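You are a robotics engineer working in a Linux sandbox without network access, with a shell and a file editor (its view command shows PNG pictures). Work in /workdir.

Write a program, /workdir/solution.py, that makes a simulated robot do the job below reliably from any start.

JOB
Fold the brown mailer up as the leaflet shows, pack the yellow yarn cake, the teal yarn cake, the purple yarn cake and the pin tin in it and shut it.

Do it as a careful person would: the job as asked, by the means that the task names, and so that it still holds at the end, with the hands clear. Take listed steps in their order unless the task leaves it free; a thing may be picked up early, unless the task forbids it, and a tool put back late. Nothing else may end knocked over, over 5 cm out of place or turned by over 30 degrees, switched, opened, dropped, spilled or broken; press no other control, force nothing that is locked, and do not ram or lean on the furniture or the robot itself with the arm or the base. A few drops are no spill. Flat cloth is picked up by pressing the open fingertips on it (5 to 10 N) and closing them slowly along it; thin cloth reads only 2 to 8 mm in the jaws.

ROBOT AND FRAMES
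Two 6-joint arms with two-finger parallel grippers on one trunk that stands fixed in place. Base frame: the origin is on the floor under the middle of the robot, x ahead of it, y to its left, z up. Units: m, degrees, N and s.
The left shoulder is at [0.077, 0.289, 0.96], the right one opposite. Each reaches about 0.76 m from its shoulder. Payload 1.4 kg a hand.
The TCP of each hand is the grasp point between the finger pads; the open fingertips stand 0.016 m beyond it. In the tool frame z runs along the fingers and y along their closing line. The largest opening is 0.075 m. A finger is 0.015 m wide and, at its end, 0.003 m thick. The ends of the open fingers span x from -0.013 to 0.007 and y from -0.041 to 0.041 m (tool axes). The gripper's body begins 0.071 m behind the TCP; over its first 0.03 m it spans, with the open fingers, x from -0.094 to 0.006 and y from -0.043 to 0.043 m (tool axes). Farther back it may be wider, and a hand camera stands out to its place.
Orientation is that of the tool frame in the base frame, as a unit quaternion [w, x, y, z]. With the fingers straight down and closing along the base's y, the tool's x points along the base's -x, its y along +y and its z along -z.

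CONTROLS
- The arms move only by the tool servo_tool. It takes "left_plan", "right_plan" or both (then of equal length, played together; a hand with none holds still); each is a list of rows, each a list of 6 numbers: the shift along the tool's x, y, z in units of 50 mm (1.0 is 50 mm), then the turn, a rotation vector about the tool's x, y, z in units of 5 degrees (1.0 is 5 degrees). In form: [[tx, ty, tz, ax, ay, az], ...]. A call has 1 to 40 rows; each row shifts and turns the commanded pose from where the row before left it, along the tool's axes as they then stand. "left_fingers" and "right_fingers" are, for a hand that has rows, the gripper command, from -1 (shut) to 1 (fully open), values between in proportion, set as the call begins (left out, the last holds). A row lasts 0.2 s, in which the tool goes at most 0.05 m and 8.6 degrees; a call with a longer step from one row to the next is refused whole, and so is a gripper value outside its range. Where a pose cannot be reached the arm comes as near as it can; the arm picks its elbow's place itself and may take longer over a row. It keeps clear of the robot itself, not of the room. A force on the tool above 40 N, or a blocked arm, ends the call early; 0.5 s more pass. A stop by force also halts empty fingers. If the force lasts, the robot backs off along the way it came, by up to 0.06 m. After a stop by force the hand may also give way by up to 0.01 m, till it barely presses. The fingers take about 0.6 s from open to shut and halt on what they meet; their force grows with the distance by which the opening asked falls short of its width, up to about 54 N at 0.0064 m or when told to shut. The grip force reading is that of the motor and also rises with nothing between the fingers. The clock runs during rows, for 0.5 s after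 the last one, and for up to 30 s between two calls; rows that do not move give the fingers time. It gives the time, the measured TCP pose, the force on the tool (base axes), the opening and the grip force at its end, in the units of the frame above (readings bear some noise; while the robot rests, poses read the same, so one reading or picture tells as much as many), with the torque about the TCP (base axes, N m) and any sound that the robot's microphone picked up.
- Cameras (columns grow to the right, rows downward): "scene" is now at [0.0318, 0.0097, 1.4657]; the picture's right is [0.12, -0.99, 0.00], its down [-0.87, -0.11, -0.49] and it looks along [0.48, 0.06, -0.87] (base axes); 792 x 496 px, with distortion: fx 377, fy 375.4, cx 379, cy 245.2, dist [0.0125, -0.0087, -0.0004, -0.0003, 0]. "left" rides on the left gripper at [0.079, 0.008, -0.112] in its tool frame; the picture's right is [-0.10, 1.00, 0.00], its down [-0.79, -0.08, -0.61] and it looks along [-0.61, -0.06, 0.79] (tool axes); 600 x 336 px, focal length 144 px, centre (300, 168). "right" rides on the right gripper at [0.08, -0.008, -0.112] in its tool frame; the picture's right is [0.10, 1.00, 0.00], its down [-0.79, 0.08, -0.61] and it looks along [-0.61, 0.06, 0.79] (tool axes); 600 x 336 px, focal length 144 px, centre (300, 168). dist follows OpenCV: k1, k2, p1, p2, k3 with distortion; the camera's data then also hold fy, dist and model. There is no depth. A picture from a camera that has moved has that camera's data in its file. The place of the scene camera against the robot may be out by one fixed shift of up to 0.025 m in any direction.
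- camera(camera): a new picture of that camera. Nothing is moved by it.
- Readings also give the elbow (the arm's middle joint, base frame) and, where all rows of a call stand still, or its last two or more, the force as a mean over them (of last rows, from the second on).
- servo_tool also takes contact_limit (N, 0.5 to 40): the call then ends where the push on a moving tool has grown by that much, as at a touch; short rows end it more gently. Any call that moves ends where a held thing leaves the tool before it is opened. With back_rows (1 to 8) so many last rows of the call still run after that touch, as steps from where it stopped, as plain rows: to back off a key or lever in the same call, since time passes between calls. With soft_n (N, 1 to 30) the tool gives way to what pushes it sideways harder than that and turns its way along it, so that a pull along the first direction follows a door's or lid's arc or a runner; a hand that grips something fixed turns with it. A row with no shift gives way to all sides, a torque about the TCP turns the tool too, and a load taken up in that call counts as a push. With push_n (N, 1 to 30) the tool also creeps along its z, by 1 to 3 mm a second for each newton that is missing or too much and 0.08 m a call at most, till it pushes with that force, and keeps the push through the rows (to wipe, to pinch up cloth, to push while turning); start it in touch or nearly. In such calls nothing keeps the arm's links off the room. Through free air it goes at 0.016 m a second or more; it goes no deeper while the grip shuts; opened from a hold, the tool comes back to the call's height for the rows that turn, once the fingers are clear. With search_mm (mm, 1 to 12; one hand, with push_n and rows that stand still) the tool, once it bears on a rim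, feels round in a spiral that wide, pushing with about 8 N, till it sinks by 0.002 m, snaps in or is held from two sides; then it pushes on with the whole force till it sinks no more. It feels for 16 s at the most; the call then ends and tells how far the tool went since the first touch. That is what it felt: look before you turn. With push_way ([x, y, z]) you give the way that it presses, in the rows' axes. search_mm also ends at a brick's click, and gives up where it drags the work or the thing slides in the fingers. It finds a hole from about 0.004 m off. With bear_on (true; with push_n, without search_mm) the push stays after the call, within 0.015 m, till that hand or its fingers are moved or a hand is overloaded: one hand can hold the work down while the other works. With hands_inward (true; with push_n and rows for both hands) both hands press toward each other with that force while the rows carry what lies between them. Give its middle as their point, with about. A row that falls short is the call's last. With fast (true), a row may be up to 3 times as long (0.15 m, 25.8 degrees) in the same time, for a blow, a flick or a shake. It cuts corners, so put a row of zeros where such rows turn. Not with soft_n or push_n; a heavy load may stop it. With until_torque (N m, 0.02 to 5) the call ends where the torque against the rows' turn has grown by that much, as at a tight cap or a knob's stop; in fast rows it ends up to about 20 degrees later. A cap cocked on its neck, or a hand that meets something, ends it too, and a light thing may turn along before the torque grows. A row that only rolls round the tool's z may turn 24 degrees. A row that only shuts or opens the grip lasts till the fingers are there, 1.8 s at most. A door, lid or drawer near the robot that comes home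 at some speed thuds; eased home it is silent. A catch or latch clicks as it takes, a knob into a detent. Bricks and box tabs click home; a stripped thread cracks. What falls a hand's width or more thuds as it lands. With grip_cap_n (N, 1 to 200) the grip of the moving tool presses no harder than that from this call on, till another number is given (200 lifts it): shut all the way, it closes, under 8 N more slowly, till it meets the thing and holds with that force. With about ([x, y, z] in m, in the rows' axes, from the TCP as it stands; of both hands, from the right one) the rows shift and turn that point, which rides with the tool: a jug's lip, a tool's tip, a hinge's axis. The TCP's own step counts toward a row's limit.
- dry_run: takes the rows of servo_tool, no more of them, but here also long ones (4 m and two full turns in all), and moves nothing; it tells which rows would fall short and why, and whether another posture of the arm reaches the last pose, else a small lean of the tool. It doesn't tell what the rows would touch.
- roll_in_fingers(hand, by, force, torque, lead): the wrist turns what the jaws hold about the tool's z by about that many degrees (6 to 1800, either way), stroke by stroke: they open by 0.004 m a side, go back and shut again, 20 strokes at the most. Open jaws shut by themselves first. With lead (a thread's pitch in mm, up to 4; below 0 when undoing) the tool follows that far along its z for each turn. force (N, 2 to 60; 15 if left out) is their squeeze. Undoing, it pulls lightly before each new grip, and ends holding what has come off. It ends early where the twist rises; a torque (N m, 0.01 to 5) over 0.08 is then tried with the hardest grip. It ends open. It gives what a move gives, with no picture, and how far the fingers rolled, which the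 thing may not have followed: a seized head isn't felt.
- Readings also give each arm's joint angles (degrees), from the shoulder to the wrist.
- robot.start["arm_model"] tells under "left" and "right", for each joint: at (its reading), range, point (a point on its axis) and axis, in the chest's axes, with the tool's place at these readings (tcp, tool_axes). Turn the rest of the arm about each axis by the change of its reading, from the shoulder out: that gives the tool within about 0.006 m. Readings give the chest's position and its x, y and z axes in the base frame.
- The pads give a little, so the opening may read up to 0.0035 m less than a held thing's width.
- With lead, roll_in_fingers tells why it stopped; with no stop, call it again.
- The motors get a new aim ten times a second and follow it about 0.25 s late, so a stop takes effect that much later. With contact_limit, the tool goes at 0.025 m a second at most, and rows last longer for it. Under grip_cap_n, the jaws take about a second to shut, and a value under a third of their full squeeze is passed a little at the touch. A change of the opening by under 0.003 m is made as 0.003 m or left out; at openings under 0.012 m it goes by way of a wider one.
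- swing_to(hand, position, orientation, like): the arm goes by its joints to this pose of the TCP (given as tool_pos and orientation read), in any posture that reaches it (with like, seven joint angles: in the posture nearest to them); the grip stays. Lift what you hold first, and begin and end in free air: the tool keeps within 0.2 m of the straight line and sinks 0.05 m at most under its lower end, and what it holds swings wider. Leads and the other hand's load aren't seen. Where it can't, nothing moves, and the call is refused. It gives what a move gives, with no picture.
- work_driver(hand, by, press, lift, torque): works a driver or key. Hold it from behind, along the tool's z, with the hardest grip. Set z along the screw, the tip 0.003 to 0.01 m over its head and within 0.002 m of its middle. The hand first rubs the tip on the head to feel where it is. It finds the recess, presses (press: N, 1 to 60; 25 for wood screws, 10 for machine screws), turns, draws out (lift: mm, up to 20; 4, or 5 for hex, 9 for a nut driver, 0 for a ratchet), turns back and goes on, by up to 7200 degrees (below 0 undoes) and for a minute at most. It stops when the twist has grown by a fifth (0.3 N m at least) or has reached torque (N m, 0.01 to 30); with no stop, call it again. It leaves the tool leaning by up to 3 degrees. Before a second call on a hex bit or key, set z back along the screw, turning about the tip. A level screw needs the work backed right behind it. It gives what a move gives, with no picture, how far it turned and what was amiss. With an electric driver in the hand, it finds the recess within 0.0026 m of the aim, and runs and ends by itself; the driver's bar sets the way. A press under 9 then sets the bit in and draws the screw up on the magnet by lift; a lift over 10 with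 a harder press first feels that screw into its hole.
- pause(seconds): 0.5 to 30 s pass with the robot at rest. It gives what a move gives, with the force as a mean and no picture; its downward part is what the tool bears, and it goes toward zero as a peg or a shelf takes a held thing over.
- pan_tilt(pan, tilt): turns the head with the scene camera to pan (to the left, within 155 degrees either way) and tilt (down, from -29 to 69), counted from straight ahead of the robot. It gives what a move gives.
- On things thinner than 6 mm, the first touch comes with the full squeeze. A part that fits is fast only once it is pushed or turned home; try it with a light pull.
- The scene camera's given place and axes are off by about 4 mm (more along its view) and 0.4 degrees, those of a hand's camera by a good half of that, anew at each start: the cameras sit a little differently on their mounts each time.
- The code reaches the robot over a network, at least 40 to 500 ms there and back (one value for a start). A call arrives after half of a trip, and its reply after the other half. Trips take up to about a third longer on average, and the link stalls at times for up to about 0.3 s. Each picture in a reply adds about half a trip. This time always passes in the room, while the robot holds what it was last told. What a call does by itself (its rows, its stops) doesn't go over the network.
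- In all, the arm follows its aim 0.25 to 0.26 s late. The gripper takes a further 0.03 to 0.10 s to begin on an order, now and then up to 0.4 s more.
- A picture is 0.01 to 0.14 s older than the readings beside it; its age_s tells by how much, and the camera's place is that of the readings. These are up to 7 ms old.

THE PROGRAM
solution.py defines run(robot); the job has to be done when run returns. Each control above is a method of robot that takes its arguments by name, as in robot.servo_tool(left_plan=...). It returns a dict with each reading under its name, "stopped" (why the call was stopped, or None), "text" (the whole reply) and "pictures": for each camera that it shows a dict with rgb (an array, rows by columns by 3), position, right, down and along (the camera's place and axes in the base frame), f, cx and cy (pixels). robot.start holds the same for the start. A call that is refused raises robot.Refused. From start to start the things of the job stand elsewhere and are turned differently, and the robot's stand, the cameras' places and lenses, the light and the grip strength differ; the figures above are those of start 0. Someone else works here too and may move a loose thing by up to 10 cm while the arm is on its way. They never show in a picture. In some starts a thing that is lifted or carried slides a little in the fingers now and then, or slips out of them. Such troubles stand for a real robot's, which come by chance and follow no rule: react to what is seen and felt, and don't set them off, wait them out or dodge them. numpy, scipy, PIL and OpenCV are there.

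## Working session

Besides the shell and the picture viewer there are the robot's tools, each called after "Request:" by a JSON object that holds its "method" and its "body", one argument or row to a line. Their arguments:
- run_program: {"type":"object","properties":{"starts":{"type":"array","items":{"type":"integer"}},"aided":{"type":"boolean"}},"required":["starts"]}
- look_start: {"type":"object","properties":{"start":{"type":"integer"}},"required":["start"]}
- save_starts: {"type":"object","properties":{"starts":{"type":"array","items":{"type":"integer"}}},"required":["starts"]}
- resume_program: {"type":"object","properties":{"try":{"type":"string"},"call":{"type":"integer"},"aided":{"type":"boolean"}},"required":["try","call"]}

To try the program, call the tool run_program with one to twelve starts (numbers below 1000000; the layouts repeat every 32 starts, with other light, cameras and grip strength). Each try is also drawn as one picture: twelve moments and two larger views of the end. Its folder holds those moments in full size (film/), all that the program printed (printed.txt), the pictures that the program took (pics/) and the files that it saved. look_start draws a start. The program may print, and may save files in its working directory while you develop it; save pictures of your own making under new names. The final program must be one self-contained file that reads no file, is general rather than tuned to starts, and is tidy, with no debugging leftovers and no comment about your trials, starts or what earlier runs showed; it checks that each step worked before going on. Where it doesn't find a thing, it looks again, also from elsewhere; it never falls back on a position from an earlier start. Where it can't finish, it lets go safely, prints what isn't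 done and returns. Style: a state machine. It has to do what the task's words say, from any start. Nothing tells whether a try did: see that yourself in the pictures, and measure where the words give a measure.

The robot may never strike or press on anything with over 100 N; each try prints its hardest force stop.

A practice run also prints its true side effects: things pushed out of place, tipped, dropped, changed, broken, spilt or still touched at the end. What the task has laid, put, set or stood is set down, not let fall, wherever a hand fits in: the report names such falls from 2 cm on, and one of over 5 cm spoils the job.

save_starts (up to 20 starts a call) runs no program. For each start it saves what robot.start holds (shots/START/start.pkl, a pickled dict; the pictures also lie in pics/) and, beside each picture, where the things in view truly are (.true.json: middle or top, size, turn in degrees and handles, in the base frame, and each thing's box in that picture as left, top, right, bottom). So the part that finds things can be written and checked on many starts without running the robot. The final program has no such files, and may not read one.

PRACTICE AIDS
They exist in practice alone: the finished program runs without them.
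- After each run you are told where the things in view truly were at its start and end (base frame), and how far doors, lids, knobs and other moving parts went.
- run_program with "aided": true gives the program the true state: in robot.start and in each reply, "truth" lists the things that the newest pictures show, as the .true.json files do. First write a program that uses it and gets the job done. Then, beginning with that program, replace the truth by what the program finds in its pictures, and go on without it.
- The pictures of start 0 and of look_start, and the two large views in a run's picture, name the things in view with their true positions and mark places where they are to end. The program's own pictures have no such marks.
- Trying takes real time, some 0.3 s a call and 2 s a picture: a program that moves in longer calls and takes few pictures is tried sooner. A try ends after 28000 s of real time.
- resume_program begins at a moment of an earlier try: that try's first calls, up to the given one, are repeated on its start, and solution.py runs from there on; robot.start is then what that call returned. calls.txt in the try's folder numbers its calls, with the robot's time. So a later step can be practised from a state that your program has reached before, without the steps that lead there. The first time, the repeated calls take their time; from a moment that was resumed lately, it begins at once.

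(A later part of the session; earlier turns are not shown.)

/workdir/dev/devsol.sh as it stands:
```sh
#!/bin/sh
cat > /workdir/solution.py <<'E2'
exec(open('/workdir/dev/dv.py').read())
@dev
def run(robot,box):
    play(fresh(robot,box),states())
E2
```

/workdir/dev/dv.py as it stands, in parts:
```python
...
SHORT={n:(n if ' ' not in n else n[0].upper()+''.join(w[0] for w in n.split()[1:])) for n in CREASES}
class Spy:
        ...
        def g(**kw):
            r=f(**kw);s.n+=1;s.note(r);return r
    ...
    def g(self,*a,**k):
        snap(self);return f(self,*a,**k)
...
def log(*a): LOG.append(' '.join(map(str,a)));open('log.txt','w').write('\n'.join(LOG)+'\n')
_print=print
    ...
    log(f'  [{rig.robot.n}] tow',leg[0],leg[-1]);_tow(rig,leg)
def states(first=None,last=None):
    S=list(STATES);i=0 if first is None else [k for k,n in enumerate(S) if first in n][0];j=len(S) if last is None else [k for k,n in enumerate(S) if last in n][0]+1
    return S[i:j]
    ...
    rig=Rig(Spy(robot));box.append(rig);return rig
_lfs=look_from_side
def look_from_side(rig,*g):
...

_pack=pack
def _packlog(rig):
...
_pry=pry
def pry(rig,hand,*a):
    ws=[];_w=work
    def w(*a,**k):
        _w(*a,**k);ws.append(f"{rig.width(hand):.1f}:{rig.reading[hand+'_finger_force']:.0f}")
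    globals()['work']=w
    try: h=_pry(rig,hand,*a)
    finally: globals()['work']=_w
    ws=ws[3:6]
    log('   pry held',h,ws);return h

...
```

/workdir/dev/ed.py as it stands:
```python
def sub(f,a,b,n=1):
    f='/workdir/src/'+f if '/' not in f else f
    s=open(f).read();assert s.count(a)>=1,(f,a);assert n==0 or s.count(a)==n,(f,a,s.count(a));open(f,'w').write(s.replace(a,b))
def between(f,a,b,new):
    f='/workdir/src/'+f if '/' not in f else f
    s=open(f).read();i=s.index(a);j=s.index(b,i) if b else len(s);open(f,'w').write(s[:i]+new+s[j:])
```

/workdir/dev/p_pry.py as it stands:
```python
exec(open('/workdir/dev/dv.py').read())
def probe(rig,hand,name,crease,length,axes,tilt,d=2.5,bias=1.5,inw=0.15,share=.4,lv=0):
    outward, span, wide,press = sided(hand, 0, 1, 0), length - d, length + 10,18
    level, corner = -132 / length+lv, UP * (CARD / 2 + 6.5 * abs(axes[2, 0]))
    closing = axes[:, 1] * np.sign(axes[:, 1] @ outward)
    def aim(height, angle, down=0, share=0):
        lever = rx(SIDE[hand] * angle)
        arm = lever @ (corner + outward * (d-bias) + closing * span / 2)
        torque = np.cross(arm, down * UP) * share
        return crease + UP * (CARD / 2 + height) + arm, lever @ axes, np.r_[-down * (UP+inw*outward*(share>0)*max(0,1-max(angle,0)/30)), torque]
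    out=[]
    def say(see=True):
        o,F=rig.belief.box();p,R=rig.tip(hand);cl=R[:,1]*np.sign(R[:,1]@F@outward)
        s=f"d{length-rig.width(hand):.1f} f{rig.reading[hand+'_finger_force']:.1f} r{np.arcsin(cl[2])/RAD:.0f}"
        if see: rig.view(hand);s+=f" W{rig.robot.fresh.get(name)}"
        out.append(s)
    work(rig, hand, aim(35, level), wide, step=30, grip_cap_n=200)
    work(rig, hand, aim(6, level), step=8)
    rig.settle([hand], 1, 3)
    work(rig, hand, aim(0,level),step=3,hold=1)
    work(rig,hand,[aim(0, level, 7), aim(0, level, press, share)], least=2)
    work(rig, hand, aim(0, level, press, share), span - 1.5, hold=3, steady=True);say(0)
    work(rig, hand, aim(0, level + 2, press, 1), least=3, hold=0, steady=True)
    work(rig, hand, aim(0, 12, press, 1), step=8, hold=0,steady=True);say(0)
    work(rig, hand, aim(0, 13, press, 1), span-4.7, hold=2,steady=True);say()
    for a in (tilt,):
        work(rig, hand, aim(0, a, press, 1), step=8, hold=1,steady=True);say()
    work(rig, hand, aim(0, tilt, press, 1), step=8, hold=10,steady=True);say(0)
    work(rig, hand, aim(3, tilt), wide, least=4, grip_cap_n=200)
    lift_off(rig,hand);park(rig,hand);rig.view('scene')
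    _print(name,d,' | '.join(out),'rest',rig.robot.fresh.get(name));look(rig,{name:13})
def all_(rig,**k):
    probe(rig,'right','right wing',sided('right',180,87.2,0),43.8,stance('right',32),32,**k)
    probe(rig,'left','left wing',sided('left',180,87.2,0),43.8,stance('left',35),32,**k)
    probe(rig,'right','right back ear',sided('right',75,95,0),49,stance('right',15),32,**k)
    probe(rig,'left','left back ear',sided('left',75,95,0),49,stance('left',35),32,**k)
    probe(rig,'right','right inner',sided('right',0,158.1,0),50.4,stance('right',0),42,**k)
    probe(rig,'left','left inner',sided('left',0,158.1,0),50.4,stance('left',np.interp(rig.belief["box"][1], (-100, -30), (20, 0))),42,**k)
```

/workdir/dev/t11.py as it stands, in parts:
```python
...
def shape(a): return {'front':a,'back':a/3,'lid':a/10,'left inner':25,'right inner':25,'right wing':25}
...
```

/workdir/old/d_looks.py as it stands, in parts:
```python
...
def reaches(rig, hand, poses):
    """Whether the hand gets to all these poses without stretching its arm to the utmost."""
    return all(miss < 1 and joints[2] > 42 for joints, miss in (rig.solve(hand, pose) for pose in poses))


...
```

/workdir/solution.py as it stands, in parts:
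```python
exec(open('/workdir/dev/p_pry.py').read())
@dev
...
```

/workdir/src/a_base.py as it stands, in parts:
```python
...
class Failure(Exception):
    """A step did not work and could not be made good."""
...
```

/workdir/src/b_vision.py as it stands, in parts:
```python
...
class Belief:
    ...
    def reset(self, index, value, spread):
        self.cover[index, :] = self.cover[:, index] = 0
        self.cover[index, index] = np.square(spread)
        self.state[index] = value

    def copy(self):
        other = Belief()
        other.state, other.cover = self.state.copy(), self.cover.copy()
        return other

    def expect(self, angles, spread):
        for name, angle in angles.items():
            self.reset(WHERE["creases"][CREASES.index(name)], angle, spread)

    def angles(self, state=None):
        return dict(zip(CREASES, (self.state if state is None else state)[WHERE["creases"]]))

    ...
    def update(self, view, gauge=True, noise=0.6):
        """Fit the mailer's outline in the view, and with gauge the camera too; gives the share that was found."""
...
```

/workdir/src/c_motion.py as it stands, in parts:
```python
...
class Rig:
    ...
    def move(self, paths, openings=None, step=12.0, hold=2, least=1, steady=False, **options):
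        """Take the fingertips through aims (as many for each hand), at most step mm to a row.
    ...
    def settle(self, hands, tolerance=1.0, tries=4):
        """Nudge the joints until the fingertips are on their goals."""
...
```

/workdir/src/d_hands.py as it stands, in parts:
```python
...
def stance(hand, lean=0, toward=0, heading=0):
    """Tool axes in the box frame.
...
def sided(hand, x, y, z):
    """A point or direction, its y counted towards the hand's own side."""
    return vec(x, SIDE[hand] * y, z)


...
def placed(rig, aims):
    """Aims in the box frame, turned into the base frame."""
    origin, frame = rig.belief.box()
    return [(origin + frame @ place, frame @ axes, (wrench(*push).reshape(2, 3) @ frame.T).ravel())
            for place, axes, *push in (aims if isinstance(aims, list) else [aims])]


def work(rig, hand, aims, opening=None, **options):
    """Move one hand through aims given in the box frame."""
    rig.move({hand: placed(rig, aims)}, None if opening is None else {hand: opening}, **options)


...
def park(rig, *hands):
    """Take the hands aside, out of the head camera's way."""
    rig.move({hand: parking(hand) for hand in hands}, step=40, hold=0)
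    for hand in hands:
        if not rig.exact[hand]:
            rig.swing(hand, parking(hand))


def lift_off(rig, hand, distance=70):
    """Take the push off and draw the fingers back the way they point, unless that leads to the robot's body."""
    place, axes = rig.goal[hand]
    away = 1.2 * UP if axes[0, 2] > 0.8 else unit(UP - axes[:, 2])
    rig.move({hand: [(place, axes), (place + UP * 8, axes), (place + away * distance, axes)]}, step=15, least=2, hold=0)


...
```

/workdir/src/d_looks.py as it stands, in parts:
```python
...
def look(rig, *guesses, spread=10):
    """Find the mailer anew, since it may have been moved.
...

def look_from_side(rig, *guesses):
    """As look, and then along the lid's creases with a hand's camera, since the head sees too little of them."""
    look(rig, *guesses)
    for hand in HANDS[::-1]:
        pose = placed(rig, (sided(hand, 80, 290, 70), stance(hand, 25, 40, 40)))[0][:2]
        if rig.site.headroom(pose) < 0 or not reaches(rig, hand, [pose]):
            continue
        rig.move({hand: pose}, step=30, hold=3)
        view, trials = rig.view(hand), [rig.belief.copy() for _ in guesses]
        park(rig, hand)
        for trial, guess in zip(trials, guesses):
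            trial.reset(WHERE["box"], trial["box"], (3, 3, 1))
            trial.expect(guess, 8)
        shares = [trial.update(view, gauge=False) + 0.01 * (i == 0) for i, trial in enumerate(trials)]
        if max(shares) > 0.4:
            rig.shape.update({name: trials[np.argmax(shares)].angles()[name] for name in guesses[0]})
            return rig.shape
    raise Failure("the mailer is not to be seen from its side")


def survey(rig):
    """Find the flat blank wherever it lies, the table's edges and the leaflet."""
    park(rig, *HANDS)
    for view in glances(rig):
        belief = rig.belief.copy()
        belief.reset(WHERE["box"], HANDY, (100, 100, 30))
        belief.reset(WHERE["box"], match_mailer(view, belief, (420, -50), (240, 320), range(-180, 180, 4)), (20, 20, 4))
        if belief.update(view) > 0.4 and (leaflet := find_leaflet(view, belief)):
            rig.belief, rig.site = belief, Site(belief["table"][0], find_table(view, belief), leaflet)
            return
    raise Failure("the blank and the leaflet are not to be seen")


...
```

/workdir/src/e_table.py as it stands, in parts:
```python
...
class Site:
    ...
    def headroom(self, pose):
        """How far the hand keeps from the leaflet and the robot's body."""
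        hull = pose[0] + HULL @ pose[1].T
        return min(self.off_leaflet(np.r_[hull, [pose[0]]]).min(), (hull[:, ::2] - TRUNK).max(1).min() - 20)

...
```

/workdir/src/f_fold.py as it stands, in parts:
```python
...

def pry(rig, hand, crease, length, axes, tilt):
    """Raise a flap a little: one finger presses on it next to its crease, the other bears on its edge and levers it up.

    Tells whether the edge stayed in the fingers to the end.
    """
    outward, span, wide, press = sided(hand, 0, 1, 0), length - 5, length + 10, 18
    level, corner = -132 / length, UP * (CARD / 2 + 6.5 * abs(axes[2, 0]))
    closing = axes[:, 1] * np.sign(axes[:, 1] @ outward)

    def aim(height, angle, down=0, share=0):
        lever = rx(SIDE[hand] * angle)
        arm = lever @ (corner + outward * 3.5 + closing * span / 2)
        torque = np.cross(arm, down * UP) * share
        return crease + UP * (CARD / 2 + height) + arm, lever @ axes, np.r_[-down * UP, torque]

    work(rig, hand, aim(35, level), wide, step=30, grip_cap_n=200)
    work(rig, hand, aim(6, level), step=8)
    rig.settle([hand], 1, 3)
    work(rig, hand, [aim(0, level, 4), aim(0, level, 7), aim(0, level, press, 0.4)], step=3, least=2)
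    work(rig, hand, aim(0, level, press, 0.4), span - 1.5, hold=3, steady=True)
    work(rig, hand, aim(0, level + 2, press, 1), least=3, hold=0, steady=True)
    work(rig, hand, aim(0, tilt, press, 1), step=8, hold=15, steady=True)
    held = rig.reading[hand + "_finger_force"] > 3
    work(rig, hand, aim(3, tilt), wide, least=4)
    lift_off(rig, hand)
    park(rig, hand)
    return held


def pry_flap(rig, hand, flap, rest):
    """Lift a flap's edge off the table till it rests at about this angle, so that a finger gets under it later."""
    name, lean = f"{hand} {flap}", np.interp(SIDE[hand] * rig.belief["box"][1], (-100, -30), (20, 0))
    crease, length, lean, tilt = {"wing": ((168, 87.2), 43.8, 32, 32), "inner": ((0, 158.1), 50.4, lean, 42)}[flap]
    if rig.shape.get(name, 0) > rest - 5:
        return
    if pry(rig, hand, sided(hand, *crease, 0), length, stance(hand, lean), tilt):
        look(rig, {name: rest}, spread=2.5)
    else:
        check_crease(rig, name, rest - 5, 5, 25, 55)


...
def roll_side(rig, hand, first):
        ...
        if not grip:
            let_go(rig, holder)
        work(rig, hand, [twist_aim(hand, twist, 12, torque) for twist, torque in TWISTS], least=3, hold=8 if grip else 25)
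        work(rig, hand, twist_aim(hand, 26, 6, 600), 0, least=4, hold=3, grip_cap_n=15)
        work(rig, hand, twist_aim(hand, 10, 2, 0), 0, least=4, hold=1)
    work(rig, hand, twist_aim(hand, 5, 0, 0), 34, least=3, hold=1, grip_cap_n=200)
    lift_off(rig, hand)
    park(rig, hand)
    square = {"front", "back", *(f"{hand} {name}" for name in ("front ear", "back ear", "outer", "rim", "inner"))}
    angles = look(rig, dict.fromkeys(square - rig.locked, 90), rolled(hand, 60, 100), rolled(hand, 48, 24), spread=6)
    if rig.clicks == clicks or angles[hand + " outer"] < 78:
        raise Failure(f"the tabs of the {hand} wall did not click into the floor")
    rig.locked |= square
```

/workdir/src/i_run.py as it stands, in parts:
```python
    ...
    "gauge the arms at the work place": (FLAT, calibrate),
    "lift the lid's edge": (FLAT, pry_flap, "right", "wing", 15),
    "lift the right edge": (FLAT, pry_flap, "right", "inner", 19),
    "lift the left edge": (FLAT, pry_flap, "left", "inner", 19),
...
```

```bash
cd /workdir; python3 - <<'E'
exec(open('/workdir/dev/ed.py').read())
between('src/d_looks.py','def look_from_side','def survey','''def look_closely(rig, view, *guesses):
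    """Measure the guessed creases in the picture of a hand's camera; tells whether it showed the mailer."""
    trials = [rig.belief.copy() for _ in guesses]
    for trial, guess in zip(trials, guesses):
        trial.reset(WHERE["box"], trial["box"], (3, 3, 1))
        trial.expect(guess, 8)
    shares = [trial.update(view, gauge=False) + 0.01 * (i == 0) for i, trial in enumerate(trials)]
    if max(shares) > 0.4:
        rig.shape.update({name: trials[np.argmax(shares)].angles()[name] for name in guesses[0]})
    return max(shares) > 0.4


def look_from_side(rig, *guesses):
    """As look, and then along the lid's creases with a hand's camera, since the head sees too little of them."""
    look(rig, *guesses)
    for hand in HANDS[::-1]:
        pose = placed(rig, (sided(hand, 80, 290, 70), stance(hand, 25, 40, 40)))[0][:2]
        if rig.site.headroom(pose) < 0 or not reaches(rig, hand, [pose]):
            continue
        rig.move({hand: pose}, step=30, hold=3)
        view = rig.view(hand)
        park(rig, hand)
        if look_closely(rig, view, *guesses):
            return rig.shape
    raise Failure("the mailer is not to be seen from its side")


''')
s=open('dev/p_pry.py').read()
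s=s.replace("d=2.5,bias","d=0.5,bias")
a=s.index("    work(rig, hand, aim(0, 12, press, 1)");b=s.index("def all_")
s=s[:a]+'''    for a in (12,tilt):
        work(rig, hand, aim(0, a, press, 1), step=8, hold=1,steady=True);say()
    work(rig, hand, aim(0, tilt, press, 1), step=8, hold=10,steady=True)
    work(rig, hand, aim(3, tilt), wide, least=4, grip_cap_n=200)
    lift_off(rig,hand);rig.move({hand:rig.goal[hand]});v=rig.view(hand);park(rig,hand);look(rig,{name:12});hd=rig.shape[name]
    ok=look_closely(rig,v,*({name:g} for g in (14,0,45)))
    _print(name,d,' | '.join(out),'rest',rig.robot.ang.get(name),f'head {hd:.1f} hand {ok} {rig.shape[name]:.1f}')
'''+s[b:]
s=s.replace("'left',180,87.2,0),43.8,stance('left',35)","'left',176,87.2,0),43.8,stance('left',42)")
open('dev/p_pry.py','w').write(s)
E
cat dev/ed.py; grep -n "def look_closely" -A3 src/d_looks.py; grep -n "def survey" -B3 src/d_looks.py
```

```text
def sub(f,a,b,n=1):
    f='/workdir/src/'+f if '/' not in f else f
    s=open(f).read();assert s.count(a)>=1,(f,a);assert n==0 or s.count(a)==n,(f,a,s.count(a));open(f,'w').write(s.replace(a,b))
def between(f,a,b,new):
    f='/workdir/src/'+f if '/' not in f else f
    s=open(f).read();i=s.index(a);j=s.index(b,i) if b else len(s);open(f,'w').write(s[:i]+new+s[j:])
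57:def look_closely(rig, view, *guesses):
58-    """Measure the guessed creases in the picture of a hand's camera; tells whether it showed the mailer."""
59-    trials = [rig.belief.copy() for _ in guesses]
60-    for trial, guess in zip(trials, guesses):
81-    raise Failure("the mailer is not to be seen from its side")
82-
83-
84:def survey(rig):
```

Request:
{"method": "resume_program", "body": {
  "try": "122_start149",
  "call": 121,
  "aided": true
}}

```text
start 149: the program ran to its end; ended at 403 s after 116 calls; force stops 0; side effects: none; picture: runs/133_start149/film.png
truly, at the start (base frame, m): brown mailer middle [0.438, -0.264, 0.721], turned -15.0 degrees; yellow yarn cake middle [0.37, -0.434, 0.734], turned 167.0 degrees; brown mailer inside top [0.439, -0.26, 0.723], turned -15.0 degrees; teal yarn cake middle [0.576, -0.459, 0.734], turned 64.0 degrees; purple yarn cake middle [0.356, 0.023, 0.734], turned -97.0 degrees; pin tin middle [0.33, 0.092, 0.73], turned -118.0 degrees; brown mailer left front ear middle [0.303, -0.309, 0.721], turned to -0.0 degrees (shut 90.0, open 0.0); brown mailer front wall middle [0.417, -0.342, 0.721], turned to 0.0 degrees (shut 90.0, open 0.0); brown mailer left lid wing middle [0.378, -0.081, 0.721], turned to 0.0 degrees (shut 90.0, open 0.0); brown mailer left outer wall middle [0.318, -0.231, 0.721], turned to -0.0 degrees (shut 90.0, open 0.0); brown mailer left wall top middle [0.289, -0.224, 0.721], turned to -0.0 degrees (shut 90.0, open 0.0); brown mailer left back ear middle [0.345, -0.157, 0.721], turned to 0.0 degrees (shut 90.0, open 0.0); brown mailer left inner wall middle [0.261, -0.216, 0.721], turned to -0.0 degrees (shut 90.0, open 0.0); brown mailer lid middle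 [0.48, -0.11, 0.721], turned to -0.0 degrees (shut 90.0, open 0.0); brown mailer tuck flap middle [0.5, -0.038, 0.721], turned to -0.0 degrees (shut 90.0, open 0.0); brown mailer right front ear middle [0.532, -0.372, 0.721], turned to -0.0 degrees (shut 90.0, open 0.0)
truly, at the end (base frame, m): brown mailer middle [0.377, -0.102, 0.722], turned -88.0 degrees; yellow yarn cake middle [0.37, -0.434, 0.734], turned 167.0 degrees; brown mailer inside top [0.381, -0.102, 0.723], turned -88.0 degrees; teal yarn cake middle [0.576, -0.459, 0.734], turned 64.0 degrees; purple yarn cake middle [0.311, -0.391, 0.734], turned -81.0 degrees; pin tin middle [0.402, 0.351, 0.73], turned -117.0 degrees; brown mailer right inner wall middle [0.384, -0.284, 0.73], turned to 20.2 degrees (shut 90.0, open 0.0); brown mailer right front ear middle [0.302, -0.223, 0.722], turned to 0.0 degrees (shut 90.0, open 0.0); brown mailer right wall top middle [0.383, -0.257, 0.722], turned to -0.1 degrees (shut 90.0, open 0.0); brown mailer right outer wall middle [0.382, -0.227, 0.722], turned to 0.0 degrees (shut 90.0, open 0.0); brown mailer right back ear middle [0.46, -0.217, 0.727], turned to 14.5 degrees (shut 90.0, open 0.0); brown mailer front wall middle [0.297, -0.105, 0.722], turned to 0.0 degrees (shut 90.0, open 0.0); brown mailer left inner wall middle [0.37, 0.08, 0.731], turned to 21.1 degrees (shut 90.0, open 0.0); brown mailer right lid wing middle [0.541, -0.202, 0.726], turned to 15.0 degrees (shut 90.0, open 0.0); brown mailer back wall middle [0.458, -0.099, 0.722], turned to -0.0 degrees (shut 90.0, open 0.0); brown mailer left wall top middle [0.371, 0.053, 0.722], turned to -0.3 degrees (shut 90.0, open 0.0)
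truly, parts that move: brown mailer left front ear turns from 90 (shut) to 0 (open) degrees: -0 at the start, -0 to -0 on the way, 0 at the end; brown mailer front wall turns from 90 (shut) to 0 (open) degrees: 0 at the start, 0 to 0 on the way, 0 at the end; brown mailer left lid wing turns from 90 (shut) to 0 (open) degrees: 0 at the start, 0 to 34.7 on the way, 14.4 at the end; brown mailer left outer wall turns from 90 (shut) to 0 (open) degrees: -0 at the start, -0.1 to -0 on the way, 0 at the end; brown mailer left wall top turns from 90 (shut) to 0 (open) degrees: -0 at the start, -0.3 to 0.4 on the way, -0.3 at the end; brown mailer left back ear turns from 90 (shut) to 0 (open) degrees: 0 at the start, 0 to 35.3 on the way, 14.8 at the end; brown mailer left inner wall turns from 90 (shut) to 0 (open) degrees: -0 at the start, -0 to 45.4 on the way, 21.1 at the end; brown mailer lid turns from 90 (shut) to 0 (open) degrees: -0 at the start, -0 to 0.1 on the way, 0 at the end
right wing 0.5 d0.8 f6.6 r-3 | d1.5 f4.7 r11 W15.3 | d1.8 f0.8 r31 W35.5 rest 15.1 head 13.2 hand True 14.1
left wing 0.5 d0.1 f7.5 r-3 | d0.8 f4.4 r12 W15.2 | d1.5 f0.7 r30 W34.4 rest 14.4 head 9.9 hand True 13.2
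right back ear 0.5 d0.4 f9.5 r-3 | d0.7 f7.4 r11 W14.4 | d1.4 f3.1 r31 W34.8 rest 14.5 head 13.1 hand True 14.4
left back ear 0.5 d0.7 f14.1 r-2 | d1.4 f9.8 r13 W15.2 | d2.5 f3.9 r32 W35.2 rest 14.9 head 11.6 hand True 13.6
right inner 0.5 d-0.4 f13.1 r-3 | d0.7 f7.1 r11 W14.2 | d1.8 f1.8 r41 W43.7 rest 20.2 head 15.1 hand True 17.0
left inner 0.5 d1.1 f13.6 r-2 | d1.4 f11.4 r12 W14.4 | d2.5 f4.9 r42 W45.3 rest 21.1 head 14.2 hand True 18.3
END call 237
```

```bash
cd /workdir; python3 - <<'E'
exec(open('/workdir/dev/ed.py').read())
between('f_fold.py','def pry(rig','SCOOP =','''def pry(rig, hand, crease, length, axes, tilt):
    """Raise a flap a little: one finger pins the card just behind its crease, the other levers its edge up."""
    outward, wide, press = sided(hand, 0, 1, 0), length + 10, 18
    level, corner = -132 / length, UP * (CARD / 2 + 6.5 * abs(axes[2, 0]))
    closing = axes[:, 1] * np.sign(axes[:, 1] @ outward)

    def aim(height, angle, down=0, share=0):
        lever = rx(SIDE[hand] * angle)
        arm = lever @ (corner - 1.2 * outward + closing * length / 2)
        force = -down * (UP + outward * bool(share) * np.interp(angle, (0, 30), (0.15, 0)))
        return crease + UP * (CARD / 2 + height) + arm, lever @ axes, np.r_[force, np.cross(arm, down * UP) * share]

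    work(rig, hand, aim(35, level), wide, step=30, grip_cap_n=200)
    work(rig, hand, aim(6, level), step=8)
    rig.settle([hand], 1, 3)
    work(rig, hand, aim(0, level), step=3, hold=1)
    work(rig, hand, [aim(0, level, 7), aim(0, level, press, 0.4)], least=2)
    work(rig, hand, aim(0, level, press, 0.4), length - 2.2, hold=3, steady=True)
    work(rig, hand, aim(0, level + 2, press, 1), least=3, hold=0, steady=True)
    work(rig, hand, [aim(0, 12, press, 1), aim(0, tilt, press, 1)], step=8, hold=12, steady=True)
    work(rig, hand, aim(3, tilt), wide, least=4)
    lift_off(rig, hand)


def pry_flap(rig, hand, flap):
    """Lift a flap's edge off the table, so that a finger gets under it later."""
    name, lean = f"{hand} {flap}", np.interp(SIDE[hand] * rig.belief["box"][1], (-100, -30), (20, 0))
    crease, length, lean, tilt = {"wing": ((179, 87.2), 43.8, 38, 32), "inner": ((0, 158.1), 50.4, lean, 42)}[flap]
    pry(rig, hand, sided(hand, *crease, 0), length, stance(hand, lean), tilt)
    rig.move({hand: rig.goal[hand]})
    view = rig.view(hand)
    park(rig, hand)
    guesses = [{name: angle} for angle in (tilt / 2.2, 0, 50)]
    look(rig, *guesses)
    look_closely(rig, view, *guesses)
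    if rig.shape[name] < tilt / 4:
        raise Failure(f"the {name} stands at {rig.shape[name]:.0f} degrees only")


''')
sub('i_run.py','"wing", 15)','"wing")');sub('i_run.py','"inner", 19)','"inner")',2)
s=open('dev/dv.py').read()
s=s.replace("ws=ws[3:6]\n    log('   pry held',h,ws);return h","log('   pry',*ws[4:7])")
s=s.replace("def states(first","""_lc=look_closely
def look_closely(rig,v,*g):
    out=_lc(rig,v,*g);log(f'  [{rig.robot.n}] close',out,*[f'{SHORT[k]}:{rig.robot.ang.get(k)}/{rig.shape.get(k,0):.0f}' for k in g[0]]);return out
def states(first""")
a=s.index("_lfs=look_from_side");b=s.index("_pack=pack")
s=s[:a]+s[b:]
open('dev/dv.py','w').write(s)
E
sh dev/devsol.sh
```

```text
(no output)
```

Request:
{"method": "run_program", "body": {
  "starts": [149,159,136,137],
  "aided": true
}}

```text
start 149: the program ran to its end; ended at 1198 s after 545 calls; force stops 0; side effects: none; picture: runs/134_start149/film.png
truly, at the start (base frame, m): brown mailer middle [0.438, -0.264, 0.721], turned -15.0 degrees; yellow yarn cake middle [0.37, -0.434, 0.734], turned 167.0 degrees; brown mailer inside top [0.439, -0.26, 0.723], turned -15.0 degrees; teal yarn cake middle [0.576, -0.459, 0.734], turned 64.0 degrees; purple yarn cake middle [0.356, 0.023, 0.734], turned -97.0 degrees; pin tin middle [0.33, 0.092, 0.73], turned -118.0 degrees; brown mailer left front ear middle [0.303, -0.309, 0.721], turned to -0.0 degrees (shut 90.0, open 0.0); brown mailer front wall middle [0.417, -0.342, 0.721], turned to 0.0 degrees (shut 90.0, open 0.0); brown mailer left lid wing middle [0.378, -0.081, 0.721], turned to 0.0 degrees (shut 90.0, open 0.0); brown mailer left outer wall middle [0.318, -0.231, 0.721], turned to -0.0 degrees (shut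 90.0, open 0.0); brown mailer left wall top middle [0.289, -0.224, 0.721], turned to -0.0 degrees (shut 90.0, open 0.0); brown mailer left back ear middle [0.345, -0.157, 0.721], turned to 0.0 degrees (shut 90.0, open 0.0); brown mailer left inner wall middle [0.261, -0.216, 0.721], turned to -0.0 degrees (shut 90.0, open 0.0); brown mailer lid middle [0.48, -0.11, 0.721], turned to -0.0 degrees (shut 90.0, open 0.0); brown mailer tuck flap middle [0.5, -0.038, 0.721], turned to -0.0 degrees (shut 90.0, open 0.0); brown mailer right front ear middle [0.532, -0.372, 0.721], turned to -0.0 degrees (shut 90.0, open 0.0)
truly, at the end (base frame, m): brown mailer middle [0.395, -0.075, 0.721], turned -104.0 degrees; yellow yarn cake middle [0.37, -0.434, 0.734], turned 167.0 degrees; brown mailer inside top [0.399, -0.076, 0.723], turned -104.0 degrees; teal yarn cake middle [0.576, -0.459, 0.734], turned 64.0 degrees; purple yarn cake middle [0.398, 0.351, 0.734], turned -97.0 degrees; pin tin middle [0.323, 0.349, 0.73], turned -118.0 degrees; brown mailer right wall top middle [0.361, -0.211, 0.759], turned to 33.2 degrees (shut 90.0, open 0.0); brown mailer right inner wall middle [0.366, -0.191, 0.778], turned to 70.7 degrees (shut 90.0, open 0.0); brown mailer right lid wing middle [0.447, -0.198, 0.825], turned to 7.5 degrees (shut 90.0, open 0.0); brown mailer right front ear middle [0.329, -0.164, 0.753], turned to 73.2 degrees (shut 90.0, open 0.0); brown mailer right outer wall middle [0.367, -0.191, 0.739], turned to 40.2 degrees (shut 90.0, open 0.0); brown mailer right back ear middle [0.408, -0.183, 0.752], turned to 74.9 degrees (shut 90.0, open 0.0); brown mailer tuck flap middle [0.495, -0.1, 0.896], turned to 0.1 degrees (shut 90.0, open 0.0); brown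 mailer lid middle [0.475, -0.095, 0.823], turned to -0.7 degrees (shut 90.0, open 0.0); brown mailer left inner wall middle [0.434, 0.079, 0.781], turned to 20.8 degrees (shut 90.0, open 0.0); brown mailer front wall middle [0.333, -0.06, 0.746], turned to 68.1 degrees (shut 90.0, open 0.0)
truly, parts that move: brown mailer left front ear turns from 90 (shut) to 0 (open) degrees: -0 at the start, -17.6 to 157.1 on the way, 91.1 at the end; brown mailer front wall turns from 90 (shut) to 0 (open) degrees: 0 at the start, 0 to 142.6 on the way, 68.1 at the end; brown mailer left lid wing turns from 90 (shut) to 0 (open) degrees: 0 at the start, 0 to 0 on the way, -0 at the end; brown mailer left outer wall turns from 90 (shut) to 0 (open) degrees: -0 at the start, -0.1 to 83.6 on the way, 39.7 at the end; brown mailer left wall top turns from 90 (shut) to 0 (open) degrees: -0 at the start, -0.2 to 6.3 on the way, 0.8 at the end; brown mailer left back ear turns from 90 (shut) to 0 (open) degrees: 0 at the start, -1.1 to 146.1 on the way, 85 at the end; brown mailer left inner wall turns from 90 (shut) to 0 (open) degrees: -0 at the start, -0.2 to 44.5 on the way, 20.8 at the end; brown mailer lid turns from 90 (shut) to 0 (open) degrees: -0 at the start, -4.2 to 5 on the way, -0.7 at the end
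Could not roll the right wall over: the tabs of the right wall did not click into the floor
Could not roll the right wall over: the tabs of the right wall did not click into the floor
Could not roll the right wall over: the tabs of the right wall did not click into the floor
Could not roll the right wall over: the tabs of the right wall did not click into the floor
Not done: roll the right wall over; roll the left wall over; pack the first thing; pack the second thing; pack the third thing; pack the fourth thing; fold the left wing; fold the right wing; fold the tuck flap; tuck the lid in; press the lid shut
END call 545

start 159: the program ran to its end; ended at 1164 s after 532 calls; force stops 0; side effects: none; picture: runs/134_start159/film.png
truly, at the start (base frame, m): brown mailer middle [0.481, 0.11, 0.721], turned -127.0 degrees; yellow yarn cake middle [0.507, -0.214, 0.734], turned 107.0 degrees; brown mailer inside top [0.484, 0.108, 0.723], turned -127.0 degrees; teal yarn cake middle [0.425, -0.159, 0.734], turned 116.0 degrees; purple yarn cake middle [0.418, 0.38, 0.734], turned 170.0 degrees; pin tin middle [0.488, 0.392, 0.73], turned -158.0 degrees; brown mailer front wall middle [0.417, 0.159, 0.721], turned to 0.0 degrees (shut 90.0, open 0.0); brown mailer left front ear middle [0.489, 0.252, 0.721], turned to -0.0 degrees (shut 90.0, open 0.0); brown mailer right front ear middle [0.346, 0.063, 0.721], turned to -0.0 degrees (shut 90.0, open 0.0); brown mailer left outer wall middle [0.556, 0.21, 0.721], turned to -0.0 degrees (shut 90.0, open 0.0); brown mailer right outer wall middle [0.406, 0.01, 0.721], turned to -0.0 degrees (shut 90.0, open 0.0); brown mailer left wall top middle [0.574, 0.234, 0.721], turned to 0.0 degrees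 (shut 90.0, open 0.0); brown mailer right wall top middle [0.388, -0.013, 0.721], turned to 0.0 degrees (shut 90.0, open 0.0); brown mailer left inner wall middle [0.592, 0.257, 0.721], turned to 0.0 degrees (shut 90.0, open 0.0); brown mailer right inner wall middle [0.37, -0.037, 0.721], turned to 0.0 degrees (shut 90.0, open 0.0); brown mailer back wall middle [0.545, 0.062, 0.721], turned to -0.0 degrees (shut 90.0, open 0.0)
truly, at the end (base frame, m): brown mailer middle [0.411, -0.076, 0.721], turned -107.0 degrees; yellow yarn cake middle [0.55, 0.367, 0.734], turned 107.0 degrees; brown mailer inside top [0.414, -0.078, 0.723], turned -107.0 degrees; teal yarn cake middle [0.365, 0.425, 0.734], turned 116.0 degrees; purple yarn cake middle [0.418, 0.38, 0.734], turned 170.0 degrees; pin tin middle [0.488, 0.392, 0.73], turned -158.0 degrees; brown mailer right wall top middle [0.369, -0.211, 0.757], turned to 37.5 degrees (shut 90.0, open 0.0); brown mailer right inner wall middle [0.375, -0.192, 0.776], turned to 69.2 degrees (shut 90.0, open 0.0); brown mailer right lid wing middle [0.453, -0.2, 0.825], turned to 7.0 degrees (shut 90.0, open 0.0); brown mailer right outer wall middle [0.375, -0.191, 0.738], turned to 37.4 degrees (shut 90.0, open 0.0); brown mailer right front ear middle [0.34, -0.161, 0.753], turned to 73.0 degrees (shut 90.0, open 0.0); brown mailer right back ear middle [0.417, -0.18, 0.751], turned to 83.9 degrees (shut 90.0, open 0.0); brown mailer tuck flap middle [0.504, -0.105, 0.897], turned to 0.1 degrees (shut 90.0, open 0.0); brown mailer lid middle [0.486, -0.1, 0.824], turned to -0.7 degrees (shut 90.0, open 0.0); brown mailer left inner wall middle [0.457, 0.075, 0.781], turned to 20.8 degrees (shut 90.0, open 0.0); brown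 mailer front wall middle [0.35, -0.058, 0.746], turned to 68.4 degrees (shut 90.0, open 0.0)
truly, parts that move: brown mailer front wall turns from 90 (shut) to 0 (open) degrees: 0 at the start, 0 to 143 on the way, 68.4 at the end; brown mailer left front ear turns from 90 (shut) to 0 (open) degrees: -0 at the start, -18.9 to 155.8 on the way, 90.2 at the end; brown mailer right front ear turns from 90 (shut) to 0 (open) degrees: -0 at the start, -18.9 to 155.7 on the way, 73 at the end; brown mailer left outer wall turns from 90 (shut) to 0 (open) degrees: -0 at the start, -0.2 to 83.8 on the way, 39.3 at the end; brown mailer right outer wall turns from 90 (shut) to 0 (open) degrees: -0 at the start, -0.3 to 90.6 on the way, 37.4 at the end; brown mailer left wall top turns from 90 (shut) to 0 (open) degrees: 0 at the start, -0.3 to 6.6 on the way, 1 at the end; brown mailer right wall top turns from 90 (shut) to 0 (open) degrees: 0 at the start, -2 to 71.7 on the way, 37.5 at the end; brown mailer left inner wall turns from 90 (shut) to 0 (open) degrees: 0 at the start, 0 to 44.2 on the way, 20.8 at the end
Could not roll the right wall over: the tabs of the right wall did not click into the floor
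Could not roll the right wall over: the tabs of the right wall did not click into the floor
Could not roll the right wall over: the tabs of the right wall did not click into the floor
Could not roll the right wall over: the tabs of the right wall did not click into the floor
Not done: roll the right wall over; roll the left wall over; pack the first thing; pack the second thing; pack the third thing; pack the fourth thing; fold the left wing; fold the right wing; fold the tuck flap; tuck the lid in; press the lid shut
END call 532

start 136: the program ran to its end; ended at 1389 s after 659 calls; force stops 0; side effects: none; picture: runs/134_start136/film.png
truly, at the start (base frame, m): brown mailer middle [0.488, -0.113, 0.721], turned 26.0 degrees; yellow yarn cake middle [0.644, -0.238, 0.734], turned 166.0 degrees; brown mailer inside top [0.486, -0.11, 0.723], turned 26.0 degrees; teal yarn cake middle [0.496, -0.331, 0.734], turned 153.0 degrees; purple yarn cake middle [0.487, 0.233, 0.734], turned 9.0 degrees; pin tin middle [0.333, 0.2, 0.73], turned 5.0 degrees; brown mailer tuck flap middle [0.385, 0.097, 0.721], turned to -0.0 degrees (shut 90.0, open 0.0); brown mailer left lid wing middle [0.322, -0.016, 0.721], turned to 0.0 degrees (shut 90.0, open 0.0); brown mailer lid middle [0.418, 0.03, 0.721], turned to -0.0 degrees (shut 90.0, open 0.0); brown mailer left back ear middle [0.346, -0.094, 0.721], turned to 0.0 degrees (shut 90.0, open 0.0); brown mailer back wall middle [0.452, -0.041, 0.721], turned to -0.0 degrees (shut 90.0, open 0.0); brown mailer right lid wing middle [0.513, 0.077, 0.721], turned to 0.0 degrees (shut 90.0, open 0.0); brown mailer left inner wall middle [0.322, -0.194, 0.721], turned to 0.0 degrees (shut 90.0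, open 0.0); brown mailer left wall top middle [0.349, -0.181, 0.721], turned to 0.0 degrees (shut 90.0, open 0.0); brown mailer left outer wall middle [0.375, -0.168, 0.721], turned to -0.0 degrees (shut 90.0, open 0.0); brown mailer right back ear middle [0.559, 0.01, 0.721], turned to 0.0 degrees (shut 90.0, open 0.0)
truly, at the end (base frame, m): teal yarn cake middle [0.424, -0.038, 0.737], turned -131.0 degrees; purple yarn cake middle [0.401, 0.002, 0.737], turned -27.0 degrees; brown mailer right wall top middle [0.407, -0.11, 0.775], turned to 87.7 degrees (shut 90.0, open 0.0); brown mailer right outer wall middle [0.407, -0.113, 0.748], turned to 89.5 degrees (shut 90.0, open 0.0); brown mailer right inner wall middle [0.407, -0.106, 0.749], turned to 91.5 degrees (shut 90.0, open 0.0); brown mailer left wall top middle [0.404, 0.081, 0.774], turned to 92.1 degrees (shut 90.0, open 0.0); brown mailer right lid wing middle [0.408, -0.102, 0.753], turned to 88.8 degrees (shut 90.0, open 0.0); brown mailer left outer wall middle [0.404, 0.084, 0.748], turned to 89.5 degrees (shut 90.0, open 0.0); brown mailer left inner wall middle [0.404, 0.077, 0.748], turned to 87.1 degrees (shut 90.0, open 0.0); brown mailer left lid wing middle [0.405, 0.073, 0.753], turned to 89.2 degrees (shut 90.0, open 0.0); leaflet middle [0.677, 0.361, 0.853], turned -100.0 degrees
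truly, parts that move: brown mailer tuck flap turns from 90 (shut) to 0 (open) degrees: -0 at the start, -0.8 to 125.4 on the way, 88 at the end; brown mailer left lid wing turns from 90 (shut) to 0 (open) degrees: 0 at the start, 0 to 156 on the way, 89.2 at the end; brown mailer lid turns from 90 (shut) to 0 (open) degrees: -0 at the start, -34.5 to 91.5 on the way, 91.5 at the end; brown mailer left back ear turns from 90 (shut) to 0 (open) degrees: 0 at the start, -1 to 150.4 on the way, 89.5 at the end; brown mailer back wall turns from 90 (shut) to 0 (open) degrees: -0 at the start, -0.6 to 137.8 on the way, 91 at the end; brown mailer right lid wing turns from 90 (shut) to 0 (open) degrees: 0 at the start, 0 to 149.8 on the way, 88.8 at the end; brown mailer left inner wall turns from 90 (shut) to 0 (open) degrees: 0 at the start, 0 to 127.1 on the way, 87.1 at the end; brown mailer left wall top turns from 90 (shut) to 0 (open) degrees: 0 at the start, -0.3 to 94 on the way, 92.1 at the end
The mailer is folded, packed and shut.
END call 659

start 137: the program ran to its end; ended at 1616 s after 750 calls; force stops 0; side effects: none; picture: runs/134_start137/film.png
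truly, at the start (base frame, m): brown mailer middle [0.499, 0.0, 0.721], turned 14.0 degrees; yellow yarn cake middle [0.557, -0.168, 0.734], turned 151.0 degrees; brown mailer inside top [0.498, 0.004, 0.723], turned 14.0 degrees; teal yarn cake middle [0.421, -0.301, 0.734], turned 135.0 degrees; purple yarn cake middle [0.379, 0.399, 0.734], turned -29.0 degrees; pin tin middle [0.532, 0.352, 0.73], turned -47.0 degrees; brown mailer tuck flap middle [0.443, 0.228, 0.721], turned to -0.0 degrees (shut 90.0, open 0.0); brown mailer lid middle [0.461, 0.155, 0.721], turned to -0.0 degrees (shut 90.0, open 0.0); brown mailer left inner wall middle [0.32, -0.044, 0.721], turned to 0.0 degrees (shut 90.0, open 0.0); brown mailer left lid wing middle [0.357, 0.13, 0.721], turned to 0.0 degrees (shut 90.0, open 0.0); brown mailer left wall top middle [0.348, -0.037, 0.721], turned to 0.0 degrees (shut 90.0, open 0.0); brown mailer left front ear middle [0.403, -0.105, 0.721], turned to -0.0 degrees (shut 90.0, open 0.0); brown mailer left outer wall middle [0.377, -0.03, 0.721], turned to -0.0 degrees (shut 90.0, open 0.0); brown mailer right lid wing middle [0.563, 0.181, 0.721], turned to 0.0 degrees (shut 90.0, open 0.0); brown mailer back wall middle [0.479, 0.078, 0.721], turned to -0.0 degrees (shut 90.0, open 0.0); brown mailer left back ear middle [0.365, 0.048, 0.721], turned to 0.0 degrees (shut 90.0, open 0.0)
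truly, at the end (base frame, m): yellow yarn cake middle [0.392, -0.076, 0.737], turned 107.0 degrees; brown mailer right wall top middle [0.397, -0.107, 0.776], turned to 72.9 degrees (shut 90.0, open 0.0); brown mailer right outer wall middle [0.397, -0.11, 0.748], turned to 89.7 degrees (shut 90.0, open 0.0); brown mailer right inner wall middle [0.397, -0.103, 0.75], turned to 106.0 degrees (shut 90.0, open 0.0); brown mailer right lid wing middle [0.397, -0.099, 0.753], turned to 88.9 degrees (shut 90.0, open 0.0); brown mailer left wall top middle [0.392, 0.083, 0.774], turned to 91.9 degrees (shut 90.0, open 0.0); brown mailer left outer wall middle [0.392, 0.087, 0.748], turned to 89.5 degrees (shut 90.0, open 0.0); brown mailer left inner wall middle [0.392, 0.08, 0.748], turned to 87.3 degrees (shut 90.0, open 0.0); brown mailer front wall middle [0.34, -0.013, 0.748], turned to 89.3 degrees (shut 90.0, open 0.0)
truly, parts that move: brown mailer tuck flap turns from 90 (shut) to 0 (open) degrees: -0 at the start, -3.4 to 128.2 on the way, 88.1 at the end; brown mailer lid turns from 90 (shut) to 0 (open) degrees: -0 at the start, -31.6 to 91.4 on the way, 91.4 at the end; brown mailer left inner wall turns from 90 (shut) to 0 (open) degrees: 0 at the start, 0 to 123.8 on the way, 87.3 at the end; brown mailer left lid wing turns from 90 (shut) to 0 (open) degrees: 0 at the start, -1.4 to 156.7 on the way, 88.8 at the end; brown mailer left wall top turns from 90 (shut) to 0 (open) degrees: 0 at the start, -0.1 to 94 on the way, 91.9 at the end; brown mailer left front ear turns from 90 (shut) to 0 (open) degrees: -0 at the start, -25.6 to 156.3 on the way, 89.5 at the end; brown mailer left outer wall turns from 90 (shut) to 0 (open) degrees: -0 at the start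, -0.4 to 90.6 on the way, 89.5 at the end; brown mailer right lid wing turns from 90 (shut) to 0 (open) degrees: 0 at the start, -1.1 to 164.6 on the way, 88.9 at the end
Could not lift the lid's edge: stopped in row 7 (right hand): the arm was blocked (hand on something outside); the commanded pose is now the measured one
Could not fold the left ears in: the left back ear stands at 26 degrees only
Could not fold the right wing: the right wing stands at 85 degrees only
The mailer is folded, packed and shut.
END call 750
```

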